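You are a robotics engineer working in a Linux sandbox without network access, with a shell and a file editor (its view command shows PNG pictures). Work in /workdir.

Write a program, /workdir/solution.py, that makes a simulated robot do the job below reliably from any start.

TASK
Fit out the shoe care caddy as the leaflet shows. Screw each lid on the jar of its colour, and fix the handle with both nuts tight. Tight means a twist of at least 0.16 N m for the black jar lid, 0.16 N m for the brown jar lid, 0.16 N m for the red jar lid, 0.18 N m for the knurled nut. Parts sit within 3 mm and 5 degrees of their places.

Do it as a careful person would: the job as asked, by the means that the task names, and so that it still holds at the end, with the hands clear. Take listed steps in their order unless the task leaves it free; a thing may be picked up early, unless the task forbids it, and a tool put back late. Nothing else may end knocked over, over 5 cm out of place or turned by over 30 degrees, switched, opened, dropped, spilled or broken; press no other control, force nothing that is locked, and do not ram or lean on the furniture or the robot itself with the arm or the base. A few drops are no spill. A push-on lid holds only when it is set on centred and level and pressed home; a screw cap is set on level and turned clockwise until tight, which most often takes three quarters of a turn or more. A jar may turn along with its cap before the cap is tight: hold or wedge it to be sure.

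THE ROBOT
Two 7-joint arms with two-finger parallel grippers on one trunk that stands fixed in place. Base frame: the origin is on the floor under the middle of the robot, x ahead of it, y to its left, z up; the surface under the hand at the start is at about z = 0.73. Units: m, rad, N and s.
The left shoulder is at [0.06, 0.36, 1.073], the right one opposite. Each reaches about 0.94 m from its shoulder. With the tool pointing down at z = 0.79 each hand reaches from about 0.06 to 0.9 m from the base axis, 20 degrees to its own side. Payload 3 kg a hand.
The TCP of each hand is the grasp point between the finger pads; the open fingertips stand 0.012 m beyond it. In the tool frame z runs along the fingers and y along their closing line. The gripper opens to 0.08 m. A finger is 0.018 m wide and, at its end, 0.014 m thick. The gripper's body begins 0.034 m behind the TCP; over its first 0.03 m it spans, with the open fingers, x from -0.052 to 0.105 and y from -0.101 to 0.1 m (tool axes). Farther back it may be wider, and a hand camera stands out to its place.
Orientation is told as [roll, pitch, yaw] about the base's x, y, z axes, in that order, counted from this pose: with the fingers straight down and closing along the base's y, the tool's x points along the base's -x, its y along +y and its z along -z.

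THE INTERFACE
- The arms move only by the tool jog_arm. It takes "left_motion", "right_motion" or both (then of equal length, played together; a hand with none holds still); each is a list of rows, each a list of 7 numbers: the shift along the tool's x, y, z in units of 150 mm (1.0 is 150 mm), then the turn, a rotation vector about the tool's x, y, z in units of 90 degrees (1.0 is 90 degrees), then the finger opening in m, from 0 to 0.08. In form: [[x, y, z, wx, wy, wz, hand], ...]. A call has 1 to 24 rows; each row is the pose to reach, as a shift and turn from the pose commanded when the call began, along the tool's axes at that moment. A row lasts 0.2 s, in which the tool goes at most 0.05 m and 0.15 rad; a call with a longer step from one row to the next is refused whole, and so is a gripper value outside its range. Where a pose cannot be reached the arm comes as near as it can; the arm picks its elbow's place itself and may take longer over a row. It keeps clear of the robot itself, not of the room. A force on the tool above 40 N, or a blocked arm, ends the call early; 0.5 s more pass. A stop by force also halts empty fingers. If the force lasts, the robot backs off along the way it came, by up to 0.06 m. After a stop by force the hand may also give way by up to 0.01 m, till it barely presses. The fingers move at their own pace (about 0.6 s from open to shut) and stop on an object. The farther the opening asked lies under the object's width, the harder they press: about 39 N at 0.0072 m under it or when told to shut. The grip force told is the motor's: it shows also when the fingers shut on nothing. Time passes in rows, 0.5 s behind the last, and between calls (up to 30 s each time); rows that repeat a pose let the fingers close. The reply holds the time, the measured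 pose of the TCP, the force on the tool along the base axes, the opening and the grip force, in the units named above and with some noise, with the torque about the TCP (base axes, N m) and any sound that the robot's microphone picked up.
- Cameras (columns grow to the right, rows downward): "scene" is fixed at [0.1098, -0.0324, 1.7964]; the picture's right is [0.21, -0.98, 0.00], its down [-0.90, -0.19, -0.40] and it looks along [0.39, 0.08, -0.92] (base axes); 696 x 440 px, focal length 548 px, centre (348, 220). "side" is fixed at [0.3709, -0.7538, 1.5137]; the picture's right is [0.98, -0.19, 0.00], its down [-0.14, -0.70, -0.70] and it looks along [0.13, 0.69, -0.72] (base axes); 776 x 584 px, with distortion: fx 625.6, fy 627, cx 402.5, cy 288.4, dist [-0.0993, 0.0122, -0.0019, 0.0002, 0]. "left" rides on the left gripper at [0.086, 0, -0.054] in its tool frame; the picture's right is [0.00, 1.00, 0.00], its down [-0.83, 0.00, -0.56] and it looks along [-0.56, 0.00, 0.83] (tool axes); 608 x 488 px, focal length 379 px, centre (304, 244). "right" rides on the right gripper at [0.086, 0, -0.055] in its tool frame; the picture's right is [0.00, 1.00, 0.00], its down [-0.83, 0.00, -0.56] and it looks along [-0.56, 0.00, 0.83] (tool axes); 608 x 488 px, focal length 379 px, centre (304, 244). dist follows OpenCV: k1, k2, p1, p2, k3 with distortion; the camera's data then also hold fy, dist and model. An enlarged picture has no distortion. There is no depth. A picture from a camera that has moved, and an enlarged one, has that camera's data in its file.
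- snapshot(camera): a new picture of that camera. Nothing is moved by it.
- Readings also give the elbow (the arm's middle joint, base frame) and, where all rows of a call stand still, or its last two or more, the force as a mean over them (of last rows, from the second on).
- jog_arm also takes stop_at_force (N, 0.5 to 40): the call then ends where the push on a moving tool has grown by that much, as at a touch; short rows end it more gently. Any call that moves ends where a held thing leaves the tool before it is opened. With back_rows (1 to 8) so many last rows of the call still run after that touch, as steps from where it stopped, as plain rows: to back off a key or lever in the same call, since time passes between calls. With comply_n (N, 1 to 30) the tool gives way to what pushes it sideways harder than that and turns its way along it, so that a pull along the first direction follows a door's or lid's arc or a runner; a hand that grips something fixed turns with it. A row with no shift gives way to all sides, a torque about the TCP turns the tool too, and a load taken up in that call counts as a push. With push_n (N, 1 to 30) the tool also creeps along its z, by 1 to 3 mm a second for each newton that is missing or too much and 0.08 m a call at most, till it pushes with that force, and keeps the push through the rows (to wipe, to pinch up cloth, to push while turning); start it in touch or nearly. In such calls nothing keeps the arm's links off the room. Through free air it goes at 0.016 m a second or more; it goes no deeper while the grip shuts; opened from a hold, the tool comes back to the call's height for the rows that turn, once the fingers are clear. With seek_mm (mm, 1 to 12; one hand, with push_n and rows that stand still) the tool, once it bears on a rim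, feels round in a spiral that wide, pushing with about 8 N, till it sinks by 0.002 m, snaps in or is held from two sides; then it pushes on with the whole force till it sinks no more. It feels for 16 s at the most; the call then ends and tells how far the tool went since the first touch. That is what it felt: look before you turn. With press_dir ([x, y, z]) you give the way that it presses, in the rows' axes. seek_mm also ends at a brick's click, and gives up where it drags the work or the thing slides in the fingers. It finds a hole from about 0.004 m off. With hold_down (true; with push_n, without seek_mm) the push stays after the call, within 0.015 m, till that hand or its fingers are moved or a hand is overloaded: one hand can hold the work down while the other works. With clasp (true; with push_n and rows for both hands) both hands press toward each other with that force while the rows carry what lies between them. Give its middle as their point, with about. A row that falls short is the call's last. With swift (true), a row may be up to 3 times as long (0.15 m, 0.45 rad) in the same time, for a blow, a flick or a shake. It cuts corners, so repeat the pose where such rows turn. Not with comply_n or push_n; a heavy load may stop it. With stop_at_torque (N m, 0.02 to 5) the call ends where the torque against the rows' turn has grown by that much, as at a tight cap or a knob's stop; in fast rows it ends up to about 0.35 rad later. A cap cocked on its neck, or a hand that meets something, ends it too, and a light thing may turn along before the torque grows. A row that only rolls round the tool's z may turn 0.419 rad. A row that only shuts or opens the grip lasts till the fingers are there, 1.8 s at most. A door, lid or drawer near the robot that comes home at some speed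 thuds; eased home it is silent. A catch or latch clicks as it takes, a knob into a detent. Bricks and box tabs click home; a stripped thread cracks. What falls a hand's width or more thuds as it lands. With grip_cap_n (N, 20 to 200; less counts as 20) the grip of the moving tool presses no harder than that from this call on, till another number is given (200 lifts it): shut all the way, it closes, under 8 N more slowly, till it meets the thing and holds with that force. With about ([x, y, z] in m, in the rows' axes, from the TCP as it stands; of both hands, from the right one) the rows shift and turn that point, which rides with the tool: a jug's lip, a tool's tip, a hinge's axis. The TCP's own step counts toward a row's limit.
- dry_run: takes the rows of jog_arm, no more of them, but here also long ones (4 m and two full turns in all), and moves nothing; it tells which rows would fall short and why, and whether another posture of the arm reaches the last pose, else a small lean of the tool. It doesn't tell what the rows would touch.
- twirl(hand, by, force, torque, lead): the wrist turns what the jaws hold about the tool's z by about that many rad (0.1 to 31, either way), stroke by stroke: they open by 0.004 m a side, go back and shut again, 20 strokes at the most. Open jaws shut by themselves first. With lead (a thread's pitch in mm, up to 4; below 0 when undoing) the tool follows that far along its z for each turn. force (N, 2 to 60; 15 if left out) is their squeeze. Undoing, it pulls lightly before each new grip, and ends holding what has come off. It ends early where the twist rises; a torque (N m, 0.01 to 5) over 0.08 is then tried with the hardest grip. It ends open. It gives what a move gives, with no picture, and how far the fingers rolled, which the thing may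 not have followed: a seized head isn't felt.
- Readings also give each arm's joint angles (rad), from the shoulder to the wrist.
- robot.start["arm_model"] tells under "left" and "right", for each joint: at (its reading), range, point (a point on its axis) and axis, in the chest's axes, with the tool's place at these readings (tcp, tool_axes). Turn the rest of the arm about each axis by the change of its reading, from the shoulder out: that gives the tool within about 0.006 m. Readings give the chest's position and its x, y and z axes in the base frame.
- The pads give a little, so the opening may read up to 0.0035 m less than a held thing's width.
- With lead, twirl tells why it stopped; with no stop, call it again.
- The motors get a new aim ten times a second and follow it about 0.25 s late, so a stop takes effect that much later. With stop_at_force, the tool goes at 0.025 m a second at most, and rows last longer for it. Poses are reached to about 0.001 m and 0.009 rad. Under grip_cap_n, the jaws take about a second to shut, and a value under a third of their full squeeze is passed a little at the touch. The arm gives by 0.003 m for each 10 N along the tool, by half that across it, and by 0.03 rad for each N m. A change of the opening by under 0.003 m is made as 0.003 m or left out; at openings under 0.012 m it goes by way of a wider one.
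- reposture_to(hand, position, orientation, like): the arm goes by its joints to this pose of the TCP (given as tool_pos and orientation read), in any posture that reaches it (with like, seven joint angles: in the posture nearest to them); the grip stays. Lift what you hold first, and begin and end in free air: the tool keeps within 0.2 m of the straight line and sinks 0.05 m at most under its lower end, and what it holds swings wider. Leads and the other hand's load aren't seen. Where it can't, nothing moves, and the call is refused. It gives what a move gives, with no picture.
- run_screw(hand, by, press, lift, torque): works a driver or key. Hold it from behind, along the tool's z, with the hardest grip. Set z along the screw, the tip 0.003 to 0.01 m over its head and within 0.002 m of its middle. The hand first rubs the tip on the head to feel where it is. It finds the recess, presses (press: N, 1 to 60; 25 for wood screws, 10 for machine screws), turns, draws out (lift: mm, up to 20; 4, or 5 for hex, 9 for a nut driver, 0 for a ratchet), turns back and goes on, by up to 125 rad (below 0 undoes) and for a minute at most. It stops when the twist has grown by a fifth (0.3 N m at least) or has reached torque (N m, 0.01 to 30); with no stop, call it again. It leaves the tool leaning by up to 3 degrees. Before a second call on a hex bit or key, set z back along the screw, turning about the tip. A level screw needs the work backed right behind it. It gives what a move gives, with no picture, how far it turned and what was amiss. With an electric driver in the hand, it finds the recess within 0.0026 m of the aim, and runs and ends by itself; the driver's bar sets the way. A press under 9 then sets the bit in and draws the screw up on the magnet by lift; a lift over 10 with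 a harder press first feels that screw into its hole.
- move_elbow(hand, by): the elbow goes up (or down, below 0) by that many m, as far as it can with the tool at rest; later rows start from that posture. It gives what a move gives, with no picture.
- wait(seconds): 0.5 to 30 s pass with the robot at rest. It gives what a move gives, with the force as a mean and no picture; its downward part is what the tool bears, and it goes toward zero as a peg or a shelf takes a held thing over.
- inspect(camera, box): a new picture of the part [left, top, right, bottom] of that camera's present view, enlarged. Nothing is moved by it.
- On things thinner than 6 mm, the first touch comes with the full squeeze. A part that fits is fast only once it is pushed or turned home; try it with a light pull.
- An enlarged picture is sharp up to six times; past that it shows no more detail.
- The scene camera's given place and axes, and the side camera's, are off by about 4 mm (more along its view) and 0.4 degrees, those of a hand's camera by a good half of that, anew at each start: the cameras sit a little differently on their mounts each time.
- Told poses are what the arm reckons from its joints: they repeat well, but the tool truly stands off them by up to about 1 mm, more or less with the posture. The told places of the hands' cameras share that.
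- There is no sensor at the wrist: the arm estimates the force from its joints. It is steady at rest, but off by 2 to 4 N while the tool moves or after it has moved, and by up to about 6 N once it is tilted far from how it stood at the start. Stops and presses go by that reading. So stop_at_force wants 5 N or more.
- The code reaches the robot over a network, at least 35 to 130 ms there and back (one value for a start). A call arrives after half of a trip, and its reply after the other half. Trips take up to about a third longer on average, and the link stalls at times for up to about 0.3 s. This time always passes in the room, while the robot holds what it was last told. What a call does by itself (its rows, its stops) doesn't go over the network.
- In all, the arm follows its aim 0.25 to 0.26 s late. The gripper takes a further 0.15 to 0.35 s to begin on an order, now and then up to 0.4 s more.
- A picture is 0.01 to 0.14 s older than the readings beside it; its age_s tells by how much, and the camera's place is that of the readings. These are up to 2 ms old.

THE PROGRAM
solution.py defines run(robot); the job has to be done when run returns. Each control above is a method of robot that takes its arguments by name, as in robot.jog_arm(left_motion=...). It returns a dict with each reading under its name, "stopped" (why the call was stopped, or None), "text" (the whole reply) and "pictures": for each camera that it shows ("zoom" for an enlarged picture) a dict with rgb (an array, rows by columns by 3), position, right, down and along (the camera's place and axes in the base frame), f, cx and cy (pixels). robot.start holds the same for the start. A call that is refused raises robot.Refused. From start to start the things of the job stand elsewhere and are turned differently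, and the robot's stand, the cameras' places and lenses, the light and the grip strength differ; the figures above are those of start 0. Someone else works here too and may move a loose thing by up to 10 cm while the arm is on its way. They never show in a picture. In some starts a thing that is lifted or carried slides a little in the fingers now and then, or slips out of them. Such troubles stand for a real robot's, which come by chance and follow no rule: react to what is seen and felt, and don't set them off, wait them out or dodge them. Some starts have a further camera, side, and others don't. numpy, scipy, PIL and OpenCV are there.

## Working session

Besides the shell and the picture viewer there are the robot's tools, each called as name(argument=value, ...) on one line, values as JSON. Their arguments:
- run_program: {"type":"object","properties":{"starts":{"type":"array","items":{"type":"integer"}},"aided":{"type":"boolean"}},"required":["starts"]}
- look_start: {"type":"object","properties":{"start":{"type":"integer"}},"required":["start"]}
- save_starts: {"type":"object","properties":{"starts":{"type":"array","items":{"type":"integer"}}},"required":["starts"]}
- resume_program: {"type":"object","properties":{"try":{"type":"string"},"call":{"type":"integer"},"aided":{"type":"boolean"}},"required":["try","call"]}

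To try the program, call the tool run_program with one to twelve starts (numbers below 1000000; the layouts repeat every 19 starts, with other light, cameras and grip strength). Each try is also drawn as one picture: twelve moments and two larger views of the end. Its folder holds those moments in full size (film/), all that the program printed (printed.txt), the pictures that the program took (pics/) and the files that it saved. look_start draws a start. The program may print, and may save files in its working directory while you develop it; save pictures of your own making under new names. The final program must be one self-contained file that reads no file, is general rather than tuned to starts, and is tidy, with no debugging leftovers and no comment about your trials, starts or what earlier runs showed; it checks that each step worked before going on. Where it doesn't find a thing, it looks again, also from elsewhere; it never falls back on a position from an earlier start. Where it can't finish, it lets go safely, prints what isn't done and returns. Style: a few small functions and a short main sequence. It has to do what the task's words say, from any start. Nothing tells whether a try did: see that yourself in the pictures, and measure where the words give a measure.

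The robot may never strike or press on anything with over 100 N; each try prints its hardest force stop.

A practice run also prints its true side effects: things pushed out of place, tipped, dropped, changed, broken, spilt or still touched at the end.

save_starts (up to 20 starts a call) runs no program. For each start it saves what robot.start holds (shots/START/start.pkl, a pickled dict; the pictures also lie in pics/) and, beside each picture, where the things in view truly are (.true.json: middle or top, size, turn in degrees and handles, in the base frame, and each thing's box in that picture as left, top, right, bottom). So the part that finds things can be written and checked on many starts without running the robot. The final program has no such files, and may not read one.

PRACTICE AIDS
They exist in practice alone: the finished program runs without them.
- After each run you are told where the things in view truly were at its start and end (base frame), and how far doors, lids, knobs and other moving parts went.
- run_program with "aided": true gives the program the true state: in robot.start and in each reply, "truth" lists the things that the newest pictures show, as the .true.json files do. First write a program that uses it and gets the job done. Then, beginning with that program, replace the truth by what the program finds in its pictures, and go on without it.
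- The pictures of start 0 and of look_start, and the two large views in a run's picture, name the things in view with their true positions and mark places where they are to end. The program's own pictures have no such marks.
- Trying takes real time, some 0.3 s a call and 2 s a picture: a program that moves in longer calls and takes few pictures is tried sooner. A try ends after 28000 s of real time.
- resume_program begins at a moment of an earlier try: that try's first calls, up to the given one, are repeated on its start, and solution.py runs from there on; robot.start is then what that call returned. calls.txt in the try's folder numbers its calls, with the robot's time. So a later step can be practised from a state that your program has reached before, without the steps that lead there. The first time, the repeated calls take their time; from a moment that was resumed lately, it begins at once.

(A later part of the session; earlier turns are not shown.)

```bash
cd /workdir; cat src/b_shapes.py src/c_parts.py
```

```text
# ---------------------------------------------------------------- shapes (mm in, metres out)

def outline(length, width, radius=0.0):
    """A rectangle with rounded corners, anticlockwise; with the full radius, a circle."""
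    count = 1 if radius == 0 else 12 if radius > 23 else 8 if radius > 7 else 4
    angles = (np.arange(4 * count) + 0.5) * np.pi / (2 * count)
    ways = np.c_[np.cos(angles), np.sin(angles)]
    return np.sign(ways) * [length / 2 - radius, width / 2 - radius] + ways * radius / np.cos(np.pi / (4 * count))


def disc(diameter):
    return outline(diameter, diameter, diameter / 2)


def at_height(points, z, at=(0, 0)):
    return np.c_[points + at, np.full(len(points), z)] / 1000


class Solid:
    """A convex body through outlines that lie one over the other."""

    def __init__(self, *levels):
        after = np.roll(np.arange(len(levels[0])), -1)
        bands = [unit(np.cross(low[after] - low, high - low)) for low, high in zip(levels, levels[1:])]
        faces = [np.tile(-UP, (len(after), 1)), *bands, np.tile(UP, (len(after), 1))]
        self.corners = np.vstack(levels)
        self.normals = np.unique(np.vstack(faces).round(5), axis=0)
        self.offsets = (self.corners @ self.normals.T).max(0)
        self.middle = self.corners.mean(0)
        self.radius = np.linalg.norm(self.corners - self.middle, axis=1).max()
        self.edges = [edge for level, under, over in zip(levels, faces, faces[1:]) for edge in zip(level, level[after], under, over)]
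        self.edges += [edge for low, high, band in zip(levels, levels[1:], bands)
                       for edge in zip(low[after], high[after], band, band[after])]

    def distance(self, points):
        return (points @ self.normals.T - self.offsets).max(-1)

    def hides(self, points, eye):
        depth = points @ self.normals.T - self.offsets + 0.0002
        slope = (eye - points) @ self.normals.T
        cross = -depth / np.where(np.abs(slope) < 1e-9, 1e-9, slope)
        enter, leave = np.where(slope < -1e-9, cross, 0).max(1), np.where(slope >= -1e-9, cross, 1).min(1)
        return np.maximum(enter, 0) < np.minimum(leave, 1)


def prism(low, z0, z1, at=(0, 0), high=None):
    return Solid(at_height(low, z0, at), at_height(low if high is None else high, z1, at))


def turned(*profile):
    """A round body from pairs of diameter and height."""
    return Solid(*(at_height(disc(profile[1][0]) * diameter / profile[1][0], z) for diameter, z in profile))


def box(x0, x1, y0, y1, z0, z1):
    return prism(outline(abs(x1 - x0), abs(y1 - y0)), z0, z1, ((x0 + x1) / 2, (y0 + y1) / 2))


def ring(points, z, at=(0, 0), facing=1):
    """A line drawn on a face that looks up (1), down (-1) or outwards (0)."""
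    corners = at_height(points, z, at)
    ends = np.roll(corners, -1, 0)
    normals = unit(np.cross(ends - corners, UP)) if facing == 0 else np.tile(UP * facing, (len(corners), 1))
    return list(zip(corners, ends, normals, normals))


class Shape:
    """Solids and the points along their edges. `plain` solids hide and obstruct, but show no clean edge."""

    def __init__(self, solids, rings=(), plain=(), spacing=0.003):
        self.solids = [*solids, *plain]
        rows = []
        for owner, edges in [(solid, solid.edges) for solid in self.solids] + [(None, line) for line in rings]:
            for a, b, one, other in edges:
                count = max(1, round(np.linalg.norm(b - a) / spacing))
                points = a + (np.arange(count)[:, None] + 0.5) / count * (b - a)
                clean = np.full(count, owner not in plain and np.linalg.norm(b - a) > 0.0005)
                for solid in solids:
                    clean &= (solid.distance(points) > 0.00005) | (solid is owner) | (owner is None)
                rows.append(np.c_[points, np.tile(np.r_[unit(b - a), one, other], (count, 1)), clean])
        rows = np.vstack(rows)
        corners = np.vstack([solid.corners for solid in self.solids])
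        self.cloud = np.vstack([corners, rows[np.unique((rows[:, :3] / 0.004).round(), axis=0, return_index=True)[1], :3]])
        self.points, self.tangents, self.one, self.other = np.split(rows[rows[:, 12] > 0, :12], 4, axis=1)
        self.sharp = np.sum(self.one * self.other, 1) < 0.85
        self.sharp |= np.all(self.one == self.other, 1)
        self.low, self.high = corners.min(0), corners.max(0)
        self.middle = (self.low + self.high) / 2
        self.radius = np.linalg.norm(corners - self.middle, axis=1).max()
        self.core = np.array([solid.middle for solid in self.solids])
        self.top = self.cloud[self.cloud[:, 2] > self.high[2] - 0.001]
        self.crown = at_height(disc(14), 1000 * self.high[2])[::2]

    def gap(self, points, limit):
        """How far the nearest of the points stays outside, up to `limit`."""
        points = points[np.all((points > self.low - limit) & (points < self.high + limit), 1)]
        return min([limit] + [solid.distance(points).min() for solid in self.solids if len(points)])

    def hides(self, points, eye):
        hidden = np.zeros(len(points), bool)
        rays = unit(points - eye)
        for solid in self.solids:
            near = ~hidden & (np.linalg.norm(np.cross(rays, solid.middle - eye), axis=1) < solid.radius)
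            hidden[near] = solid.hides(points[near], eye)
        return hidden

    def contour(self, eye):
        """Indices of the edge points that show from a place given in the shape's own frame."""
        one, other = (np.sum(normals * (eye - self.points), 1) > 0 for normals in (self.one, self.other))
        index = np.flatnonzero((one != other) | (one & self.sharp))
        return index[~self.hides(self.points[index], eye)]


def caddy_shape():
    """Origin under its middle, x to the back, y to the left."""
    solids, plain = [box(7.3, 62.6, 30.5, 35.5, 8, 39.5)], [box(-71.2, 71.2, -151.2, 151.2, 0, 8)]
    for side in (-1, 1):
        end = (0, side * 143.4)
        solids += [box(side * 62.6, side * 71.2, -135.6, 135.6, 0, 40), prism(outline(142.4, 15.6), 0, 40, end),
                   prism(outline(67.2, 15.6), 40, 75.2, end, outline(37.4, 15.6)),
                   prism(outline(37.4, 15.6), 75.2, 118.2, end, outline(30, 15.6)), prism(disc(5.6), 118.2, 142.2, end)]
        solids += [box(x - 1.5, x + 1.5, side * 131.6, side * 135.6, 8, 38) for x in (-0.4, 8.4)]
    solids += [box(-62.6, -58.6, y + rib - 1.5, y + rib + 1.5, 8, 38) for y in (-69, 0, 69) for rib in (-4.4, 4.4)]
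    return Shape(solids, plain=plain, spacing=0.004)


@functools.cache
def fingers(opening):
    """Both fingers in the tool frame; the opening in whole mm."""
    solids = []
    for side in (-1, 1):
        slabs = [at_height(outline(width, thick), z, (0, side * (opening + thick) / 2))
                 for z, width, thick in ((-34, 21, 26), (-9, 18, 17), (TIP * 1000, 18, 14))]
        solids += [Solid(*slabs[:2]), Solid(*slabs[1:])]
    return Shape(solids)


TIP = 0.012
PALM = Shape([Solid(*(at_height(outline(*size), z) for z, size in ((-105, (64, 204, 20)), (-64, (48, 206, 20)), (-34, (38, 204, 18))))),
              box(-52, -25, -20, 20, -85, -47), box(74, 110, -13, 13, -85, -47), box(25, 80, -6, 6, -95, -68),
              prism(disc(100), -310, -105)], spacing=0.005)
CADDY = caddy_shape()
LONG = Shape([prism(outline(5, 269.5), 0, 44)]
             + [box(-6.4, -2.5, y + rib - 1.4, y + rib + 1.4, 0, 30) for y in (-69, 0, 69) for rib in (-4.4, 4.4)])
SHORT = Shape([prism(outline(62.6, 5), 0, 44)], spacing=0.002)
JAR = Shape([turned((51, 0), (54.7, 2.2), (54.7, 35.7)), prism(disc(49), 35.7, 50)], [ring(disc(43.6), 50)])
LID = Shape([turned((56.3, 0), (54, 13.9))])
SPONGE = Shape([prism(outline(56, 56, 8.5), 0, 48)], [ring(outline(56, 56, 8.5), 22.5, facing=0)])
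BRUSH = Shape([Solid(*(at_height(outline(48 - cut, 156 - cut, 18 - cut / 2), z) for z, cut in ((24, 0), (41, 0), (45, 8))))],
              plain=[prism(outline(40, 144, 14), 0, 24)])
BLOCK = Shape([prism(outline(48.2, 94), 0, 44)], [ring(disc(12.8), 44, (0, y)) for y in (-33, 0, 33)])
DAUBER = Shape([prism(disc(11.6), 0, 69), prism(disc(22.7), 74.5, 81)], plain=[prism(disc(21), 81, 96)], spacing=0.002)
HANDLE = Shape([prism(outline(25.8, 310.6), 0, 14)], [ring(disc(7.6), 14, (0, y)) for y in (-143.4, 143.4)])
NUT = Shape([turned((25.2, 5.7), (25.2, 14.4), (22, 16)), prism(disc(14.6), 0, 5.7)], [ring(disc(6.2), 16), ring(disc(6.2), 0, facing=-1)],
            spacing=0.002)
BOARD = Shape([box(-214, 106, -390, 390, -11, 0)], spacing=0.004)
RACKS = Shape([box(-194, -166, -355, -205, 0, 25), box(-112, -78, -302, -192, 0, 13), box(-138, -112, -110, -88, 0, 13), box(-138, -112, 88, 110, 0, 13)])
ROOM = Shape([prism(outline(240, 540), -11, 260, (280, 215), outline(90, 540) + [75, 0]), box(170, 600, -900, 900, 530, 900),
              box(-600, 600, 580, 900, -11, 900)], spacing=0.1)
TABLE = Shape([box(-260, 600, -900, 640, -60, -11)], spacing=0.1)
TINTS = {"black": (-0.15, 0.28), "brown": (0.25, -0.02), "red": (0.85, 0.35), "sponge": (-0.7, 0.87), "nut": (0.08, -0.8)}
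Hold = collections.namedtuple("Hold", "cost T width")


def from_above(height, width, yaws=(0,), leans=(0,), shifts=((0, 0),)):
    """Holds with the fingertips reaching down to this height on a part."""
    return [Hold(2 * abs(lean) + np.hypot(x, y) / 50, pose([x / 1000, y / 1000, height / 1000 + TIP * np.cos(lean) + 0.009 * abs(np.sin(lean))],
                                                           downward(yaw, lean)), width / 1000)
            for yaw in yaws for lean in leans for x, y in shifts]


def all_round(height, width, yaws=(0,)):
    """Holds from every side on the part's axis at this height."""
    return [Hold(1 + abs(lean) + (0.012 - bite) * 50, pose(UP * height / 1000, downward(yaw, lean)) @ pose([0, 0, bite - TIP]), width / 1000)
            for yaw in yaws for lean in np.arange(-11, 12) * np.pi / 12 for bite in (0.004, 0.01)]


class Part:
    """A thing to be fitted. It looks the same after a turn by 1 / `sides`, and belongs at `spot` in the caddy's frame.

    One of its `holds` takes it to `drop` mm over that spot, or till it touches; the `spare` ones serve to set it upright."""

    def __init__(self, name, shape, sides, spot, drop, holds, spare=(), on=None):
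        self.name, self.shape, self.holds, self.spare, self.on = name, shape, holds, list(spare), on
        self.tint = TINTS.get(name.split()[0])
        self.turns = [pose([0, 0, 0], turn(UP * 2 * np.pi * k / sides)) for k in range(sides)]
        self.spot, self.drop = pose(np.array(spot) / 1000), drop / 1000
        self.T, self.sure, self.inside, self.former = None, False, False, []


def kit():
    """The parts in the order of the leaflet."""
    across, leans, along = (np.pi / 2,), (0, -0.2, 0.2, -0.4, 0.4), [(0, 0), (0, -12), (0, 12)]
    jars = [Part(f"{colour} jar", JAR, 24, (-30.5, y, 8), 4, from_above(41, 49, leans=leans), all_round(24, 55))
            for colour, y in (("black", 103.5), ("brown", 34.5), ("red", -34.5))]
    block = Part("dauber block", BLOCK, 2, (34.5, 85.5, 8), 9, from_above(36, 48, across, leans, along), all_round(26, 48, across))
    return [Part("long divider", LONG, 1, (4, 0, 8), -1.5, from_above(32, 5, (np.pi / 2, -np.pi / 2))),
            *(Part("short divider", SHORT, 2, (-30.5, y, 8), -1.5, from_above(30, 5, (0,), (0, -0.15, 0.15), [(x, 0) for x in (0, -8, -14, 8, 14)]),
                   all_round(22, 63, across)) for y in (69, 0, -69)),
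            *jars,
            *(Part(jar.name.replace("jar", "lid"), LID, 36, 1000 * jar.spot[:3, 3] + 38.7 * UP, 3.5, from_above(7.5, 55), all_round(7, 55), jar)
              for jar in jars),
            Part("sponge", SPONGE, 4, (-30.5, -103.5, 8), 7, from_above(38, 56, leans=leans), all_round(28, 56)),
            Part("brush", BRUSH, 2, (34.5, -52.5, 8), 11, from_above(34, 48, across, leans, along), all_round(33, 48, across)),
            block,
            *(Part(f"{colour} dauber", DAUBER, 24, (34.5, y, 20), -1.5, from_above(72, 22, leans=leans), all_round(78, 22), block)
              for colour, y in (("black", 118.5), ("brown", 85.5), ("red", 52.5))),
            Part("handle", HANDLE, 2, (0, 0, 118.2), -1.5, from_above(2, 26, across, leans)),
            *(Part("nut", NUT, 24, (0, y, 132.2), 6.5, from_above(5, 25), all_round(10, 25)) for y in (143.4, -143.4))]
```

```bash
cd /workdir; cat src/d_vision.py
```

```text
# ---------------------------------------------------------------- seeing

MOUNT = pose([0.086, 0, -0.0547], Rotation.from_matrix([[0, -0.8266, -0.5628], [1, 0, 0], [0, -0.5628, 0.8266]]).as_matrix())


class View:
    """A picture with the pose of its camera; `screens` are shapes with poses that may hide things in it."""

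    def __init__(self, picture, correction=np.eye(4), screens=(), wood=(0, 0)):
        axes = Rotation.from_matrix(np.c_[picture["right"], picture["down"], picture["along"]]).as_matrix()
        self.told = pose(picture["position"], axes)
        self.T = self.told @ correction
        self.f, self.centre = picture["f"], np.array([picture["cx"], picture["cy"]]) - 0.5
        self.size = np.array(picture["rgb"].shape[1::-1])
        self.levels = [cv2.GaussianBlur(picture["rgb"].astype(np.float32), (0, 0), 0.7)]
        self.screens, self.wood, self.news = list(screens), wood, np.ones(self.size[::-1], np.float32)

    def explain(self, things):
        """Strike out of the view's news the pixels along the edges of known things."""
        self.news = np.ones_like(self.news)
        for k, (shape, T) in enumerate(things):
            points = place(T, shape.points[shape.contour(place(inv(T), self.T[:3, 3]))])
            points = points[self.shows(points, things[:k] + things[k + 1:])]
            for pixel, radius in zip(self.pixels(points), 0.003 * self.f / place(inv(self.T), points)[:, 2]):
                cv2.circle(self.news, pixel.round().astype(int).tolist(), round(radius), 0, -1)
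        return self

    def on_tool(self, screens):
        """The same view, with further screens, in the frame of the hand that carries the camera."""
        view, back = copy.copy(self), MOUNT @ inv(self.told)
        view.T, view.screens = back @ self.T, [(shape, back @ T) for shape, T in self.screens + screens]
        return view

    def pixels(self, points):
        local = place(inv(self.T), points)
        return self.centre + self.f * local[..., :2] / np.maximum(local[..., 2:], 1e-4)

    def sample(self, pixels, level=0):
        while len(self.levels) <= level:
            self.levels.append(cv2.pyrDown(self.levels[-1]))
        grid = np.clip(pixels / 2 ** level, -9, 9999).reshape(len(pixels), -1, 2).astype(np.float32)
        values = cv2.remap(self.levels[level], grid, None, cv2.INTER_CUBIC, borderMode=cv2.BORDER_REPLICATE)
        return values.reshape(*pixels.shape[:-1], 3)

    def tints(self, points):
        """Log ratios of red and of blue to green, less those of the wooden board."""
        logs = np.log(np.maximum(self.sample(self.pixels(points)), 0) + 4)
        return logs[..., ::2] - logs[..., 1:2] - np.float32(self.wood)

    def shows(self, points, others=()):
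        pixels = self.pixels(points)
        seen = np.all((pixels > 4) & (pixels < self.size - 5), 1)
        for shape, T in [*self.screens, *others]:
            seen[seen] = ~shape.hides(place(inv(T), points[seen]), place(inv(T), self.T[:3, 3]))
        return seen

    def edges(self, points, tangents, reach):
        """Look across predicted edges, about `reach` metres far, for the picture's own.

        Gives for each the plane through the camera and the edge found (its normal in the camera's axes)
        and how plain that edge is (0 to 1)."""
        pixels = self.pixels(points)
        along = unit(self.pixels(points + 1e-4 * tangents) - pixels)
        across = along[:, ::-1] * [-1, 1]
        span = max(reach * self.f / np.median(place(inv(self.T), points)[:, 2]), 1.2)
        level = int(np.clip(np.log2(span / 3), 0, 4))
        step = 2 ** level * (0.5 if span < 4 else 1)
        offsets = np.arange(-np.ceil(1.6 * span / step) - 2, np.ceil(1.6 * span / step) + 3) * step
        beside = np.array([-2, -1, 0, 1, 2]) * 2 ** level * 1.2
        values = self.sample(pixels[:, None, None] + offsets[:, None, None] * across[:, None, None]
                             + beside[:, None] * along[:, None, None], level)
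        profile = values.mean(2)
        slope = np.linalg.norm(profile[:, 2:] - profile[:, :-2], axis=2) * 2 ** level / (2 * step)
        askew = np.linalg.norm(values[:, 2:-2, 3:].mean(2) - values[:, 2:-2, :2].mean(2), axis=2) / 3.6
        before, peak, after, offsets = slope[:, :-2], slope[:, 1:-1], slope[:, 2:], offsets[2:-2]
        plain = peak ** 2 / (peak ** 2 + 4 * askew ** 2 + 3.0 ** 2) * (peak >= before) * (peak >= after)
        plain *= np.sqrt(peak / (peak.max(1, keepdims=True) + 1e-6))
        pick = np.arange(len(points)), np.argmax(plain * np.exp(-0.5 * (offsets / span) ** 2), 1)
        bend = np.minimum(before[pick] - 2 * peak[pick] + after[pick], -1e-6)
        away = offsets[pick[1]] + step * np.clip(0.5 * (before[pick] - after[pick]) / bend, -1, 1)
        found = (pixels + away[:, None] * across - self.centre) / self.f
        return np.c_[across, -np.sum(across * found, 1)], plain[pick]


def observe(shape, T, view, reach, others=()):
    """Edge points of a shape (in its own frame) and what the view shows for them; None if hardly any is in view."""
    index = shape.contour(place(inv(T), view.T[:3, 3]))
    index = index[view.shows(place(T, shape.points[index]), others)]
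    if len(index) < 6:
        return None
    return shape.points[index], *view.edges(place(T, shape.points[index]), shape.tangents[index] @ T[:3, :3].T, reach)


def about(point, vector):
    """The motion that turns things about a point."""
    return pose(point - turn(vector) @ point, turn(vector))


def fit(shape, guess, views, reach, spread, others=(), mount=None, hinge=None):
    """The pose near `guess` at which the shape's edges lie on those in the views, and the share of them that do.

    `spread` tells how far off the guess may be in place and in turn about the shape's point `hinge` (two numbers, or six).
    With `mount`, the like for the camera on its hand, the views are corrected as well."""
    T, share, slip, hinge = guess, 0.0, np.zeros(6), shape.middle if hinge is None else hinge
    stiffness = 1 / np.r_[np.repeat(spread, 6 // len(spread)), np.repeat(mount or (1e-9, 1e-9), 3)] ** 2
    for reach in np.geomspace(reach, 0.0004, 3 + int(1.5 * np.log2(reach / 0.0004))):
        seen = [(view, *found) for view in views for found in [observe(shape, T, view, reach, others)] if found]
        if not seen:
            return T, 0.0
        points, lines, plain = (np.concatenate([found[column] for found in seen]) for column in (1, 2, 3))
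        for _ in range(4):
            local = np.vstack([place(inv(view.T) @ T, spots) for view, spots, *_ in seen])
            planes = np.vstack([normals @ view.T[:3, :3].T for view, _, normals, _ in seen])
            noise = np.hypot(0.5 * local[:, 2] / np.hstack([np.full(len(spots), view.f) for view, spots, *_ in seen]), 0.00012)
            miss = np.sum(lines * local, 1)
            slopes = np.c_[planes, np.cross((points - hinge) @ T[:3, :3].T, planes), -lines, np.cross(lines, local)]
            weight = plain / (1 + (miss / np.maximum(0.6 * reach, 1.5 * noise)) ** 2) ** 2 / np.maximum(noise, reach / 2) ** 2 / 4
            gone = np.r_[place(T, hinge) - place(guess, hinge), turn_of(T[:3, :3] @ guess[:3, :3].T), slip]
            step = -np.linalg.solve(slopes.T @ (slopes * weight[:, None]) + np.diag(stiffness), slopes.T @ (weight * miss) + stiffness * gone)
            T, slip = moved(about(place(T, hinge), step[3:6]) @ T, step[:3]), slip + step[6:]
            for view in views if mount else ():
                view.T = view.T @ pose(step[6:9], turn(step[9:]))
        share = np.mean(np.minimum(1.5 * plain, 1) * np.exp(-0.5 * (miss / (2 * noise)) ** 2))
    return T, share


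def refit(shape, guess, views, firm, free, others=(), hinge=None):
    """Fit with the `firm` spread, unless the `free` one makes the edges agree plainly better."""
    near, far = (fit(shape, guess, views, min(2 * spread[0], 0.006), spread, others, hinge=hinge) for spread in (firm, free))
    return far if far[1] > near[1] + 0.07 else near
```

```bash
cd /workdir; cat src/e_hand.py src/f_find.py src/g_plan.py
```

```text
# ---------------------------------------------------------------- hands

ALOFT = 0.97
PARKED = {"left": pose([0.42, 0.34, 1.25], DOWN), "right": pose([0.33, -0.66, 1.12], DOWN)}


def clearance(T, opening, obstacles, limit=0.012):
    """How near the hand at this pose comes to the obstacles (shapes with poses)."""
    least = limit
    for mine in (fingers(round(opening * 1000)), PALM):
        for shape, S in obstacles:
            M = inv(T) @ S
            if np.linalg.norm(place(M, shape.middle) - mine.middle) < shape.radius + mine.radius + limit:
                least = shape.gap(place(inv(M), mine.cloud), mine.gap(place(M, shape.cloud), least))
    return least


def vantage(target, distance, yaw, pitch):
    """The tool pose at which the target shows in the picture, clear of the fingers."""
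    R = downward(yaw, pitch)
    return pose(target - R @ place(MOUNT, distance * unit(np.array([0, -0.12, 1]))), R)


def at_least(T, height):
    return moved(T, UP * max(height - T[2, 3], 0))


class Hand(Arm):
    """An arm whose tool pose is kept in step with that of its camera."""

    def __init__(self, robot, side):
        self.offset, self.correction, self.wood = np.eye(4), np.eye(4), (0, 0)
        super().__init__(robot, side)

    def read(self, reply):
        super().read(reply)
        self.told, self.T = self.T, self.T @ self.offset
        return reply

    def travel(self, goal, jaws=None):
        """Take the empty hand up, across and down to a pose."""
        if self.T[2, 3] < ALOFT - 0.03 or jaws:
            self.jog(at_least(self.T, ALOFT), jaws)
        self.swing(at_least(goal, ALOFT))
        if self.reply["stopped"] or self.jog(goal, rest=1):
            raise Trouble(f"the {self.side} arm was stopped on its way: {self.reply['stopped']}")

    def look(self):
        view = View(self.robot.snapshot(camera=self.side)["pictures"][self.side], self.correction, wood=self.wood)
        self.T = view.told @ inv(MOUNT)
        self.offset = inv(self.told) @ self.T
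        view.screens = [(fingers(round(self.opening * 1000)), self.T)]
        return view

    def look_round(self, target, distance, board):
        """Pictures of a place from the sides that the arm can get to."""
        views, way = [], 1 if self.side == "right" else -1
        for yaw, pitch in ((-1.1, 0), (0, 0.5), (0, 0), (1.2, 0), (2.4, 0.1)):
            options = (vantage(target, distance, way * yaw + extra, share * pitch) for share in (1, 0.5) for extra in (0, -0.3, 0.3))
            goal = next((T for T in options if clearance(T, 0.08, [(ROOM, board)]) > 0 and np.isfinite(self.posture(at_least(T, ALOFT))[1])), None)
            if goal is not None:
                self.travel(at_least(goal, ALOFT - 0.02))
                views.append(self.look())
                views[-1].screens.append((RACKS, board))
        return views

    def release(self, opening):
        """Open the fingers; first only just, so that what they held cannot spring aside."""
        self.jog(self.T, min(self.opening + 0.002, opening - 0.003), rest=1)
        self.jog(self.T, opening, rest=1)

    def unload(self):
        self.jog(moved(self.T, UP * 0.0004 * max(self.force[2], 0)))

    def settle(self, goal, within=0.0002):
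        """Creep up to a pose till the readings agree with it."""
        for _ in range(3):
            self.jog(goal, rest=1)
            if np.linalg.norm(goal[:3, 3] - self.T[:3, 3]) < within and np.linalg.norm(turn_of(goal[:3, :3] @ self.T[:3, :3].T)) < 10 * within:
                break


# ---------------------------------------------------------------- finding things

def likeness(tints, tint):
    return np.exp(-np.sum((tints - np.float32(tint)) ** 2, -1) / (2 * 0.25 ** 2))


class Sweep:
    """What the views agree on in space: level grids, one over the other, of edges in eight directions and of tints.

    Edges that the `former` views show as well do not count."""
    CELL, LAYER = 0.003, 0.0055

    def __init__(self, views, low, high, former=()):
        self.views, self.former, self.low, self.layers = views, former, np.array(low), []
        self.size = np.ceil((np.array(high) - low)[:2] / self.CELL).astype(int)
        self.grid = np.dstack([*np.mgrid[:2 * self.size[0], :2 * self.size[1]] - 0.5, np.zeros(2 * self.size)]) * self.CELL / 2 + low

    def layer(self, views, points):
        total, count = np.zeros((8 + len(TINTS), *self.size), np.float32), 0.3
        for view in views:
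            coarse = points[4::8, 4::8]
            seen = view.shows(coarse.reshape(-1, 3)).reshape(coarse.shape[:2]).astype(np.float32)
            if seen.any():
                seen, tints = cv2.resize(cv2.erode(seen, None), self.size[::-1]), view.tints(points[::2, ::2])
                total += seen * np.array([*self.directions(view, points), *(likeness(tints, tint) for tint in TINTS.values())])
                count = count + seen
        return total / np.maximum(count, 2.3)

    def volume(self, count):
        """The lowest layers, so many of them."""
        while len(self.layers) < count:
            points = self.grid + UP * len(self.layers) * self.LAYER
            self.layers.append(self.layer(self.views, points))
            self.layers[-1][:8] -= np.maximum(self.layer(self.former, points)[:8], 0)
        return np.stack(self.layers[:count], 1)

    @staticmethod
    def directions(view, points):
        pixels = view.pixels(points).astype(np.float32)
        image = np.log(np.maximum(view.sample(pixels), 0) + 15)
        dx, dy = cv2.Sobel(image, -1, 0, 1), cv2.Sobel(image, -1, 1, 0)
        a, b = np.einsum("ijk,ijk->ij", dx - dy, dx + dy), 2 * np.einsum("ijk,ijk->ij", dx, dy)
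        power = np.hypot(a, b) + 1e-6
        strength = power / (power + 0.12) * np.sqrt(power / cv2.dilate(power, np.ones((3, 3)))) * cv2.remap(view.news, pixels, None, cv2.INTER_NEAREST)
        maps = [strength * np.maximum(-(a * np.cos(angle) + b * np.sin(angle)) / power, 0) ** 2 for angle in np.arange(8, dtype=np.float32) * np.pi / 4]
        maps = np.array([cv2.dilate(one, np.ones((4, 4)))[1::2, 1::2] for one in maps])
        return maps - maps.mean(0)

    def votes(self, shape, R, yaws, tint):
        """For a shape tilted by R and turned by each yaw, the cells that speak for it: their grid, layer, x and y, from under its middle."""
        index = shape.contour(shape.middle + R[2])
        index = index[np.abs(shape.tangents[index] @ R[2]) < 0.6]
        index = index[np.linspace(0, len(index) - 1, 60 * bool(len(index))).astype(int)]
        points, tangents = np.vstack([shape.points[index], np.repeat(shape.crown, 2 * bool(tint), 0)]), shape.tangents[index] @ R.T
        for yaw in yaws:
            T = resting(shape, turn(UP * yaw) @ R)
            grids = np.round((np.arctan2(tangents[:, 1], tangents[:, 0]) + yaw) * 8 / np.pi) % 8
            grids = np.r_[grids, [8 + list(TINTS.values()).index(tint) for _ in points[len(index):]]]
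            yield T, np.c_[grids, np.round(place(T, points) / [self.CELL, self.CELL, self.LAYER])[:, [2, 0, 1]]].astype(int)

    def search(self, shape, R, yaws, floors, tint=None):
        """Scores and poses, best first, for a shape tilted by R, turned by one of the yaws and lying on one of the lowest layers."""
        rim, (width, length) = int(shape.radius / self.CELL) + 2, self.size
        volume = np.pad(self.volume(floors + 1 + int(np.ptp(shape.cloud @ R[2]) / self.LAYER)), ((0, 0), (0, 1), (rim, rim), (rim, rim)))
        best, which, poses = np.full((floors, *self.size), -99.0, np.float32), np.zeros((floors, *self.size), int), []
        for T, votes in self.votes(shape, R, yaws, tint):
            score = np.zeros_like(best)
            for grid, z, x, y in votes + [0, 0, rim, rim]:
                score += volume[grid, z:z + floors, x:x + width, y:y + length]
            which[score > best], best = len(poses), np.maximum(best, score)
            poses.append(T)
        peaks = np.argwhere(best == maximum_filter(best, 5))
        return [(best[z, x, y] / 60, moved(poses[which[z, x, y]], self.low + [x * self.CELL, y * self.CELL, z * self.LAYER]))
                for z, x, y in peaks[np.argsort(-best[tuple(peaks.T)])[:80]]]


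def resting(shape, R):
    """The pose at which a shape so turned rests on the origin."""
    return pose([*-(R @ shape.middle)[:2], -(shape.cloud @ R[2]).min()], R)


def raised(direction):
    """The least turn that makes a direction point up."""
    return turn(unit(np.cross(direction, UP) + [1e-9, 0, 0]) * np.arccos(np.clip(direction[2], -1, 1)))


def tilts(part):
    """Ways that a part may lie, from its six sides on, that differ by more than its edges can be told apart."""
    steps, kept, seen = np.arange(3000) + 0.5, [], []
    height, corners = 1 - steps / 1500, (part.shape.cloud - part.shape.middle)[::5]
    spiral = np.c_[np.sqrt(1 - height ** 2)[:, None] * np.c_[np.cos(2.4 * steps), np.sin(2.4 * steps)], height]
    for up in np.vstack([np.eye(3)[::-1], -np.eye(3), spiral]):
        if np.ptp(corners @ up) < 0.11 and (not seen or np.abs(corners @ (up - seen).T).max(0).min() > min(0.008, 0.3 * part.shape.radius)):
            kept.append(raised(up))
            seen += [S[:3, :3] @ up for S in part.turns]
    return kept


def spacing(shape, T, others):
    """How far a shape at this pose stays from the nearest of the others, up to 0.01 m; below 0, how deep it enters."""
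    def gap(one, other, M):
        return -0.01 if other.gap(place(M, one.core), 0.001) < 0 else other.gap(place(M, one.cloud), 0.01)

    return min([0.01] + [min(gap(shape, other, inv(S) @ T), gap(other, shape, inv(T) @ S)) for other, S in others
                         if np.linalg.norm(place(S, other.middle) - place(T, shape.middle)) < other.radius + shape.radius + 0.01])


def judge(part, guess, views, others):
    """How well edges and colour bear out the part near a guess (0 to 1; tilted counts less), and its pose."""
    T, share = fit(part.shape, guess, views, 0.005, (0.01, 0.25), others)
    crown = place(T, part.shape.crown)
    tints = [view.tints(crown[seen]) for view in views for seen in [view.shows(crown, others)] if seen.any()]
    if part.tint and tints and T[2, 2] > 0.7 and part.tint != max(TINTS.values(), key=lambda tint: likeness(np.median(np.vstack(tints), 0), tint)):
        share *= 0.55
    return 0.0 if spacing(part.shape, T, others) < -0.002 else share - min(3 * (1 - T[2, 2]), 0.03), T


def climb(part, guess, views, others):
    """Judge a guess in the nearest views that show it; if it is nearly right, try it turned this way and that."""
    middle = place(guess, part.shape.middle)
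    views = [view for view in views if view.shows(middle[None] + UP * 0.01, others[:1])[0]]
    views = sorted(views, key=lambda view: np.linalg.norm(view.T[:3, 3] - middle))[:10]
    best, before = judge(part, guess, views, others) if len(views) > 1 else (0.0, guess), 0.3
    while before + 0.02 < best[0] < 0.6:
        before, T = best
        swings = 0.35 * np.array([[0, 0, 0], [1, 0, 0], [-1, 0, 0], [0, 1, 0], [0, -1, 0]])
        best = max([best] + [judge(part, about(place(T, part.shape.middle), swing) @ T, views, others) for swing in swings], key=first)
    if len(part.turns) == 1 and best[0] > 0.4:
        best = max([best] + [judge(part, best[1] @ about(part.shape.middle, np.pi * axis), views, others) for axis in np.eye(3)], key=first)
    return best


def locate(part, sweep, others, ways, floors, tries):
    """The best score and pose for a part that lies in one of these ways on one of the sweep's lowest layers."""
    guesses, best = [], (0.0, None)
    for R in ways:
        sides = len(part.turns) if abs(R[2, 2]) > 0.99 else 1
        yaws = np.linspace(0, 2 * np.pi / sides, int(np.ceil(2 * np.pi * part.shape.radius / 0.008 / sides)), endpoint=False)
        guesses += sweep.search(part.shape, R, yaws, floors, part.tint)
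    guesses = (T for _, T in sorted(guesses, key=first, reverse=True) if spacing(part.shape, T, others) > -0.006)
    for guess in itertools.islice(guesses, tries):
        best = max(best, climb(part, guess, sweep.views, others), key=first)
        if best[0] > 0.7:
            break
    return best


# ---------------------------------------------------------------- planning

Way = collections.namedtuple("Way", "cost hand hold take put")


def gape(hold):
    return min(hold.width + 0.014, 0.08)


def cells(points):
    return np.clip((points[:, :2] + [0.2, 0.8]) / 0.004, 0, 399).astype(np.int32)


def ranked(poses, opening, obstacles, room):
    """The tool poses at which the hand is clear, with a cost for being near things."""
    clear = [T for T in poses if clearance(T, opening, obstacles, 0.001) > 0.0003]
    return sorted(((0.006 / max(clearance(moved(T, UP * 0.008), opening, obstacles, 0.008), 0.0003)
                    + 2 * (clearance(T, opening, room, 0.001) < 0), T) for T in clear), key=first)


def easiest(hand, options, opening, obstacles, like=None):
    """Of ranked poses, the one that suits this hand best and that it can come to from above and from behind.

    With `like`, a tool pose, one is preferred from which the wrist has little to turn."""
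    best, roll = (np.inf, None), None if like is None else hand.posture(like)[0][6]
    for cost, T in options:
        if cost < best[0]:
            q, awkward = hand.posture(T)
            cost += awkward + 3 * max(-T[1, 3] * np.sign(hand.points[0, 1]) - 0.1, 0) + (0 if roll is None else 0.15 * abs(q[6] - roll))
            ways = [T @ pose([0, 0, -0.03]), T @ pose([0, 0, -0.06]), moved(T, UP * 0.03), moved(T, UP * 0.08), T @ pose([0, 0, -0.12])]
            if (cost < best[0] and all(clearance(way, opening, obstacles, 0.001) > 0 for way in ways)
                    and all(np.isfinite(hand.posture(way)[1]) for way in (ways[-1], moved(T, UP * 0.15)))):
                best = cost, T
    return best


def landings(bench, part, goals, hold):
    """Ranked tool poses that put a part so held on one of the goals; better ones leave it in view, and a lid room to turn."""
    def hidden(T):
        M = inv(bench.caddy) @ T
        return CADDY.hides(place(M @ inv(hold.T), part.shape.top), place(M, MOUNT[:3, 3])).mean()

    def cramped(T):
        turned_on = (about(T[:3, 3], UP * angle) @ T for angle in (-0.5, -0.2, 0.2, 0.5) if part.shape is LID)
        return sum(clearance(other, 0.066, bench.round_lid(part), 0.004) < 0.003 for other in turned_on)

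    poses = [goal @ S @ hold.T for goal in goals for S in part.turns]
    options = ranked(poses, hold.width + 0.006, bench.obstacles(part, part.on), [(ROOM, bench.board)])
    return sorted(((cost + 3 * hidden(T) + 2 * cramped(T), T) for cost, T in options), key=first)


def plan(bench, part, start, goals, holds):
    """The cheapest way to take a part that lies at `start` to one of the goals."""
    best, obstacles = Way(np.inf, None, None, None, None), bench.obstacles(part)
    for hold in sorted(holds, key=first):
        if hold.cost + 1.5 < best.cost:
            takes = ranked([start @ S @ hold.T for S in part.turns], gape(hold), obstacles, [(ROOM, bench.board)])
            puts = landings(bench, part, goals, hold) if takes else []
            for hand in bench.hands:
                put_cost, put = easiest(hand, puts, hold.width + 0.006, bench.obstacles(part, part.on))
                take_cost, take = easiest(hand, takes if put is not None else [], gape(hold), obstacles, put)
                best = min(best, Way(hold.cost + take_cost + put_cost, hand, hold, take, put), key=first)
    return best


def arch(bench, hand, part, held, goal):
    """Tool poses that take the held part to above a tool pose, as high as the things on the way ask for."""
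    relief = np.full((400, 400), bench.board[2, 3] + 0.045, np.float32)
    for shape, T in bench.obstacles(part)[2:]:
        for corners in (place(T, solid.corners) for solid in shape.solids):
            patch = cv2.fillConvexPoly(np.zeros_like(relief), cv2.convexHull(cells(corners)[:, ::-1].copy()), corners[:, 2].max())
            relief = np.maximum(relief, patch)
    relief = cv2.dilate(relief, np.ones((9, 9)))
    path, points = hand.arc(goal), np.vstack([place(held, part.shape.cloud), fingers(round(hand.opening * 1000)).cloud, PALM.cloud])
    need = [T[2, 3] + 0.018 + np.max(relief[tuple(cells(cloud).T)] - cloud[:, 2]) for T in path for cloud in [place(T, points)]]
    need[0], need[-1] = max(need[0], hand.T[2, 3]), max(need[-1], goal[2, 3])
    return [moved(T, UP * (min(max(need[:k + 2]), max(need[max(k - 1, 0):])) - T[2, 3])) for k, T in enumerate(path)]


def free_spots(bench, part):
    """Poses on the front of the board at which the part has room to stand."""
    for y in (0, 0.055, -0.055, 0.17, -0.17, 0.25, 0.33):
        for x in (-0.125, -0.188):
            T = bench.board @ pose([x, y, 0])
            if all(shape.gap(place(inv(S) @ T, part.shape.cloud), 0.01) > 0.008 for shape, S in bench.obstacles(part)[2:]):
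                yield T


def route(bench, part):
    """A way for the part and whether it leads to its spot; else it leads to a place where the part can be taken better."""
    goal = moved(bench.goal(part), UP * part.drop)
    way = plan(bench, part, part.T, [goal], part.holds)
    if np.isfinite(way.cost):
        return way, True
    spots = (T for T in free_spots(bench, part) if np.isfinite(plan(bench, part, T, [goal], part.holds).cost))
    way = plan(bench, part, part.T, list(itertools.islice(spots, 4)), part.holds + part.spare)
    if np.isfinite(way.cost):
        return way, False
    raise Trouble(f"no hand can take the {part.name} as it lies")
```

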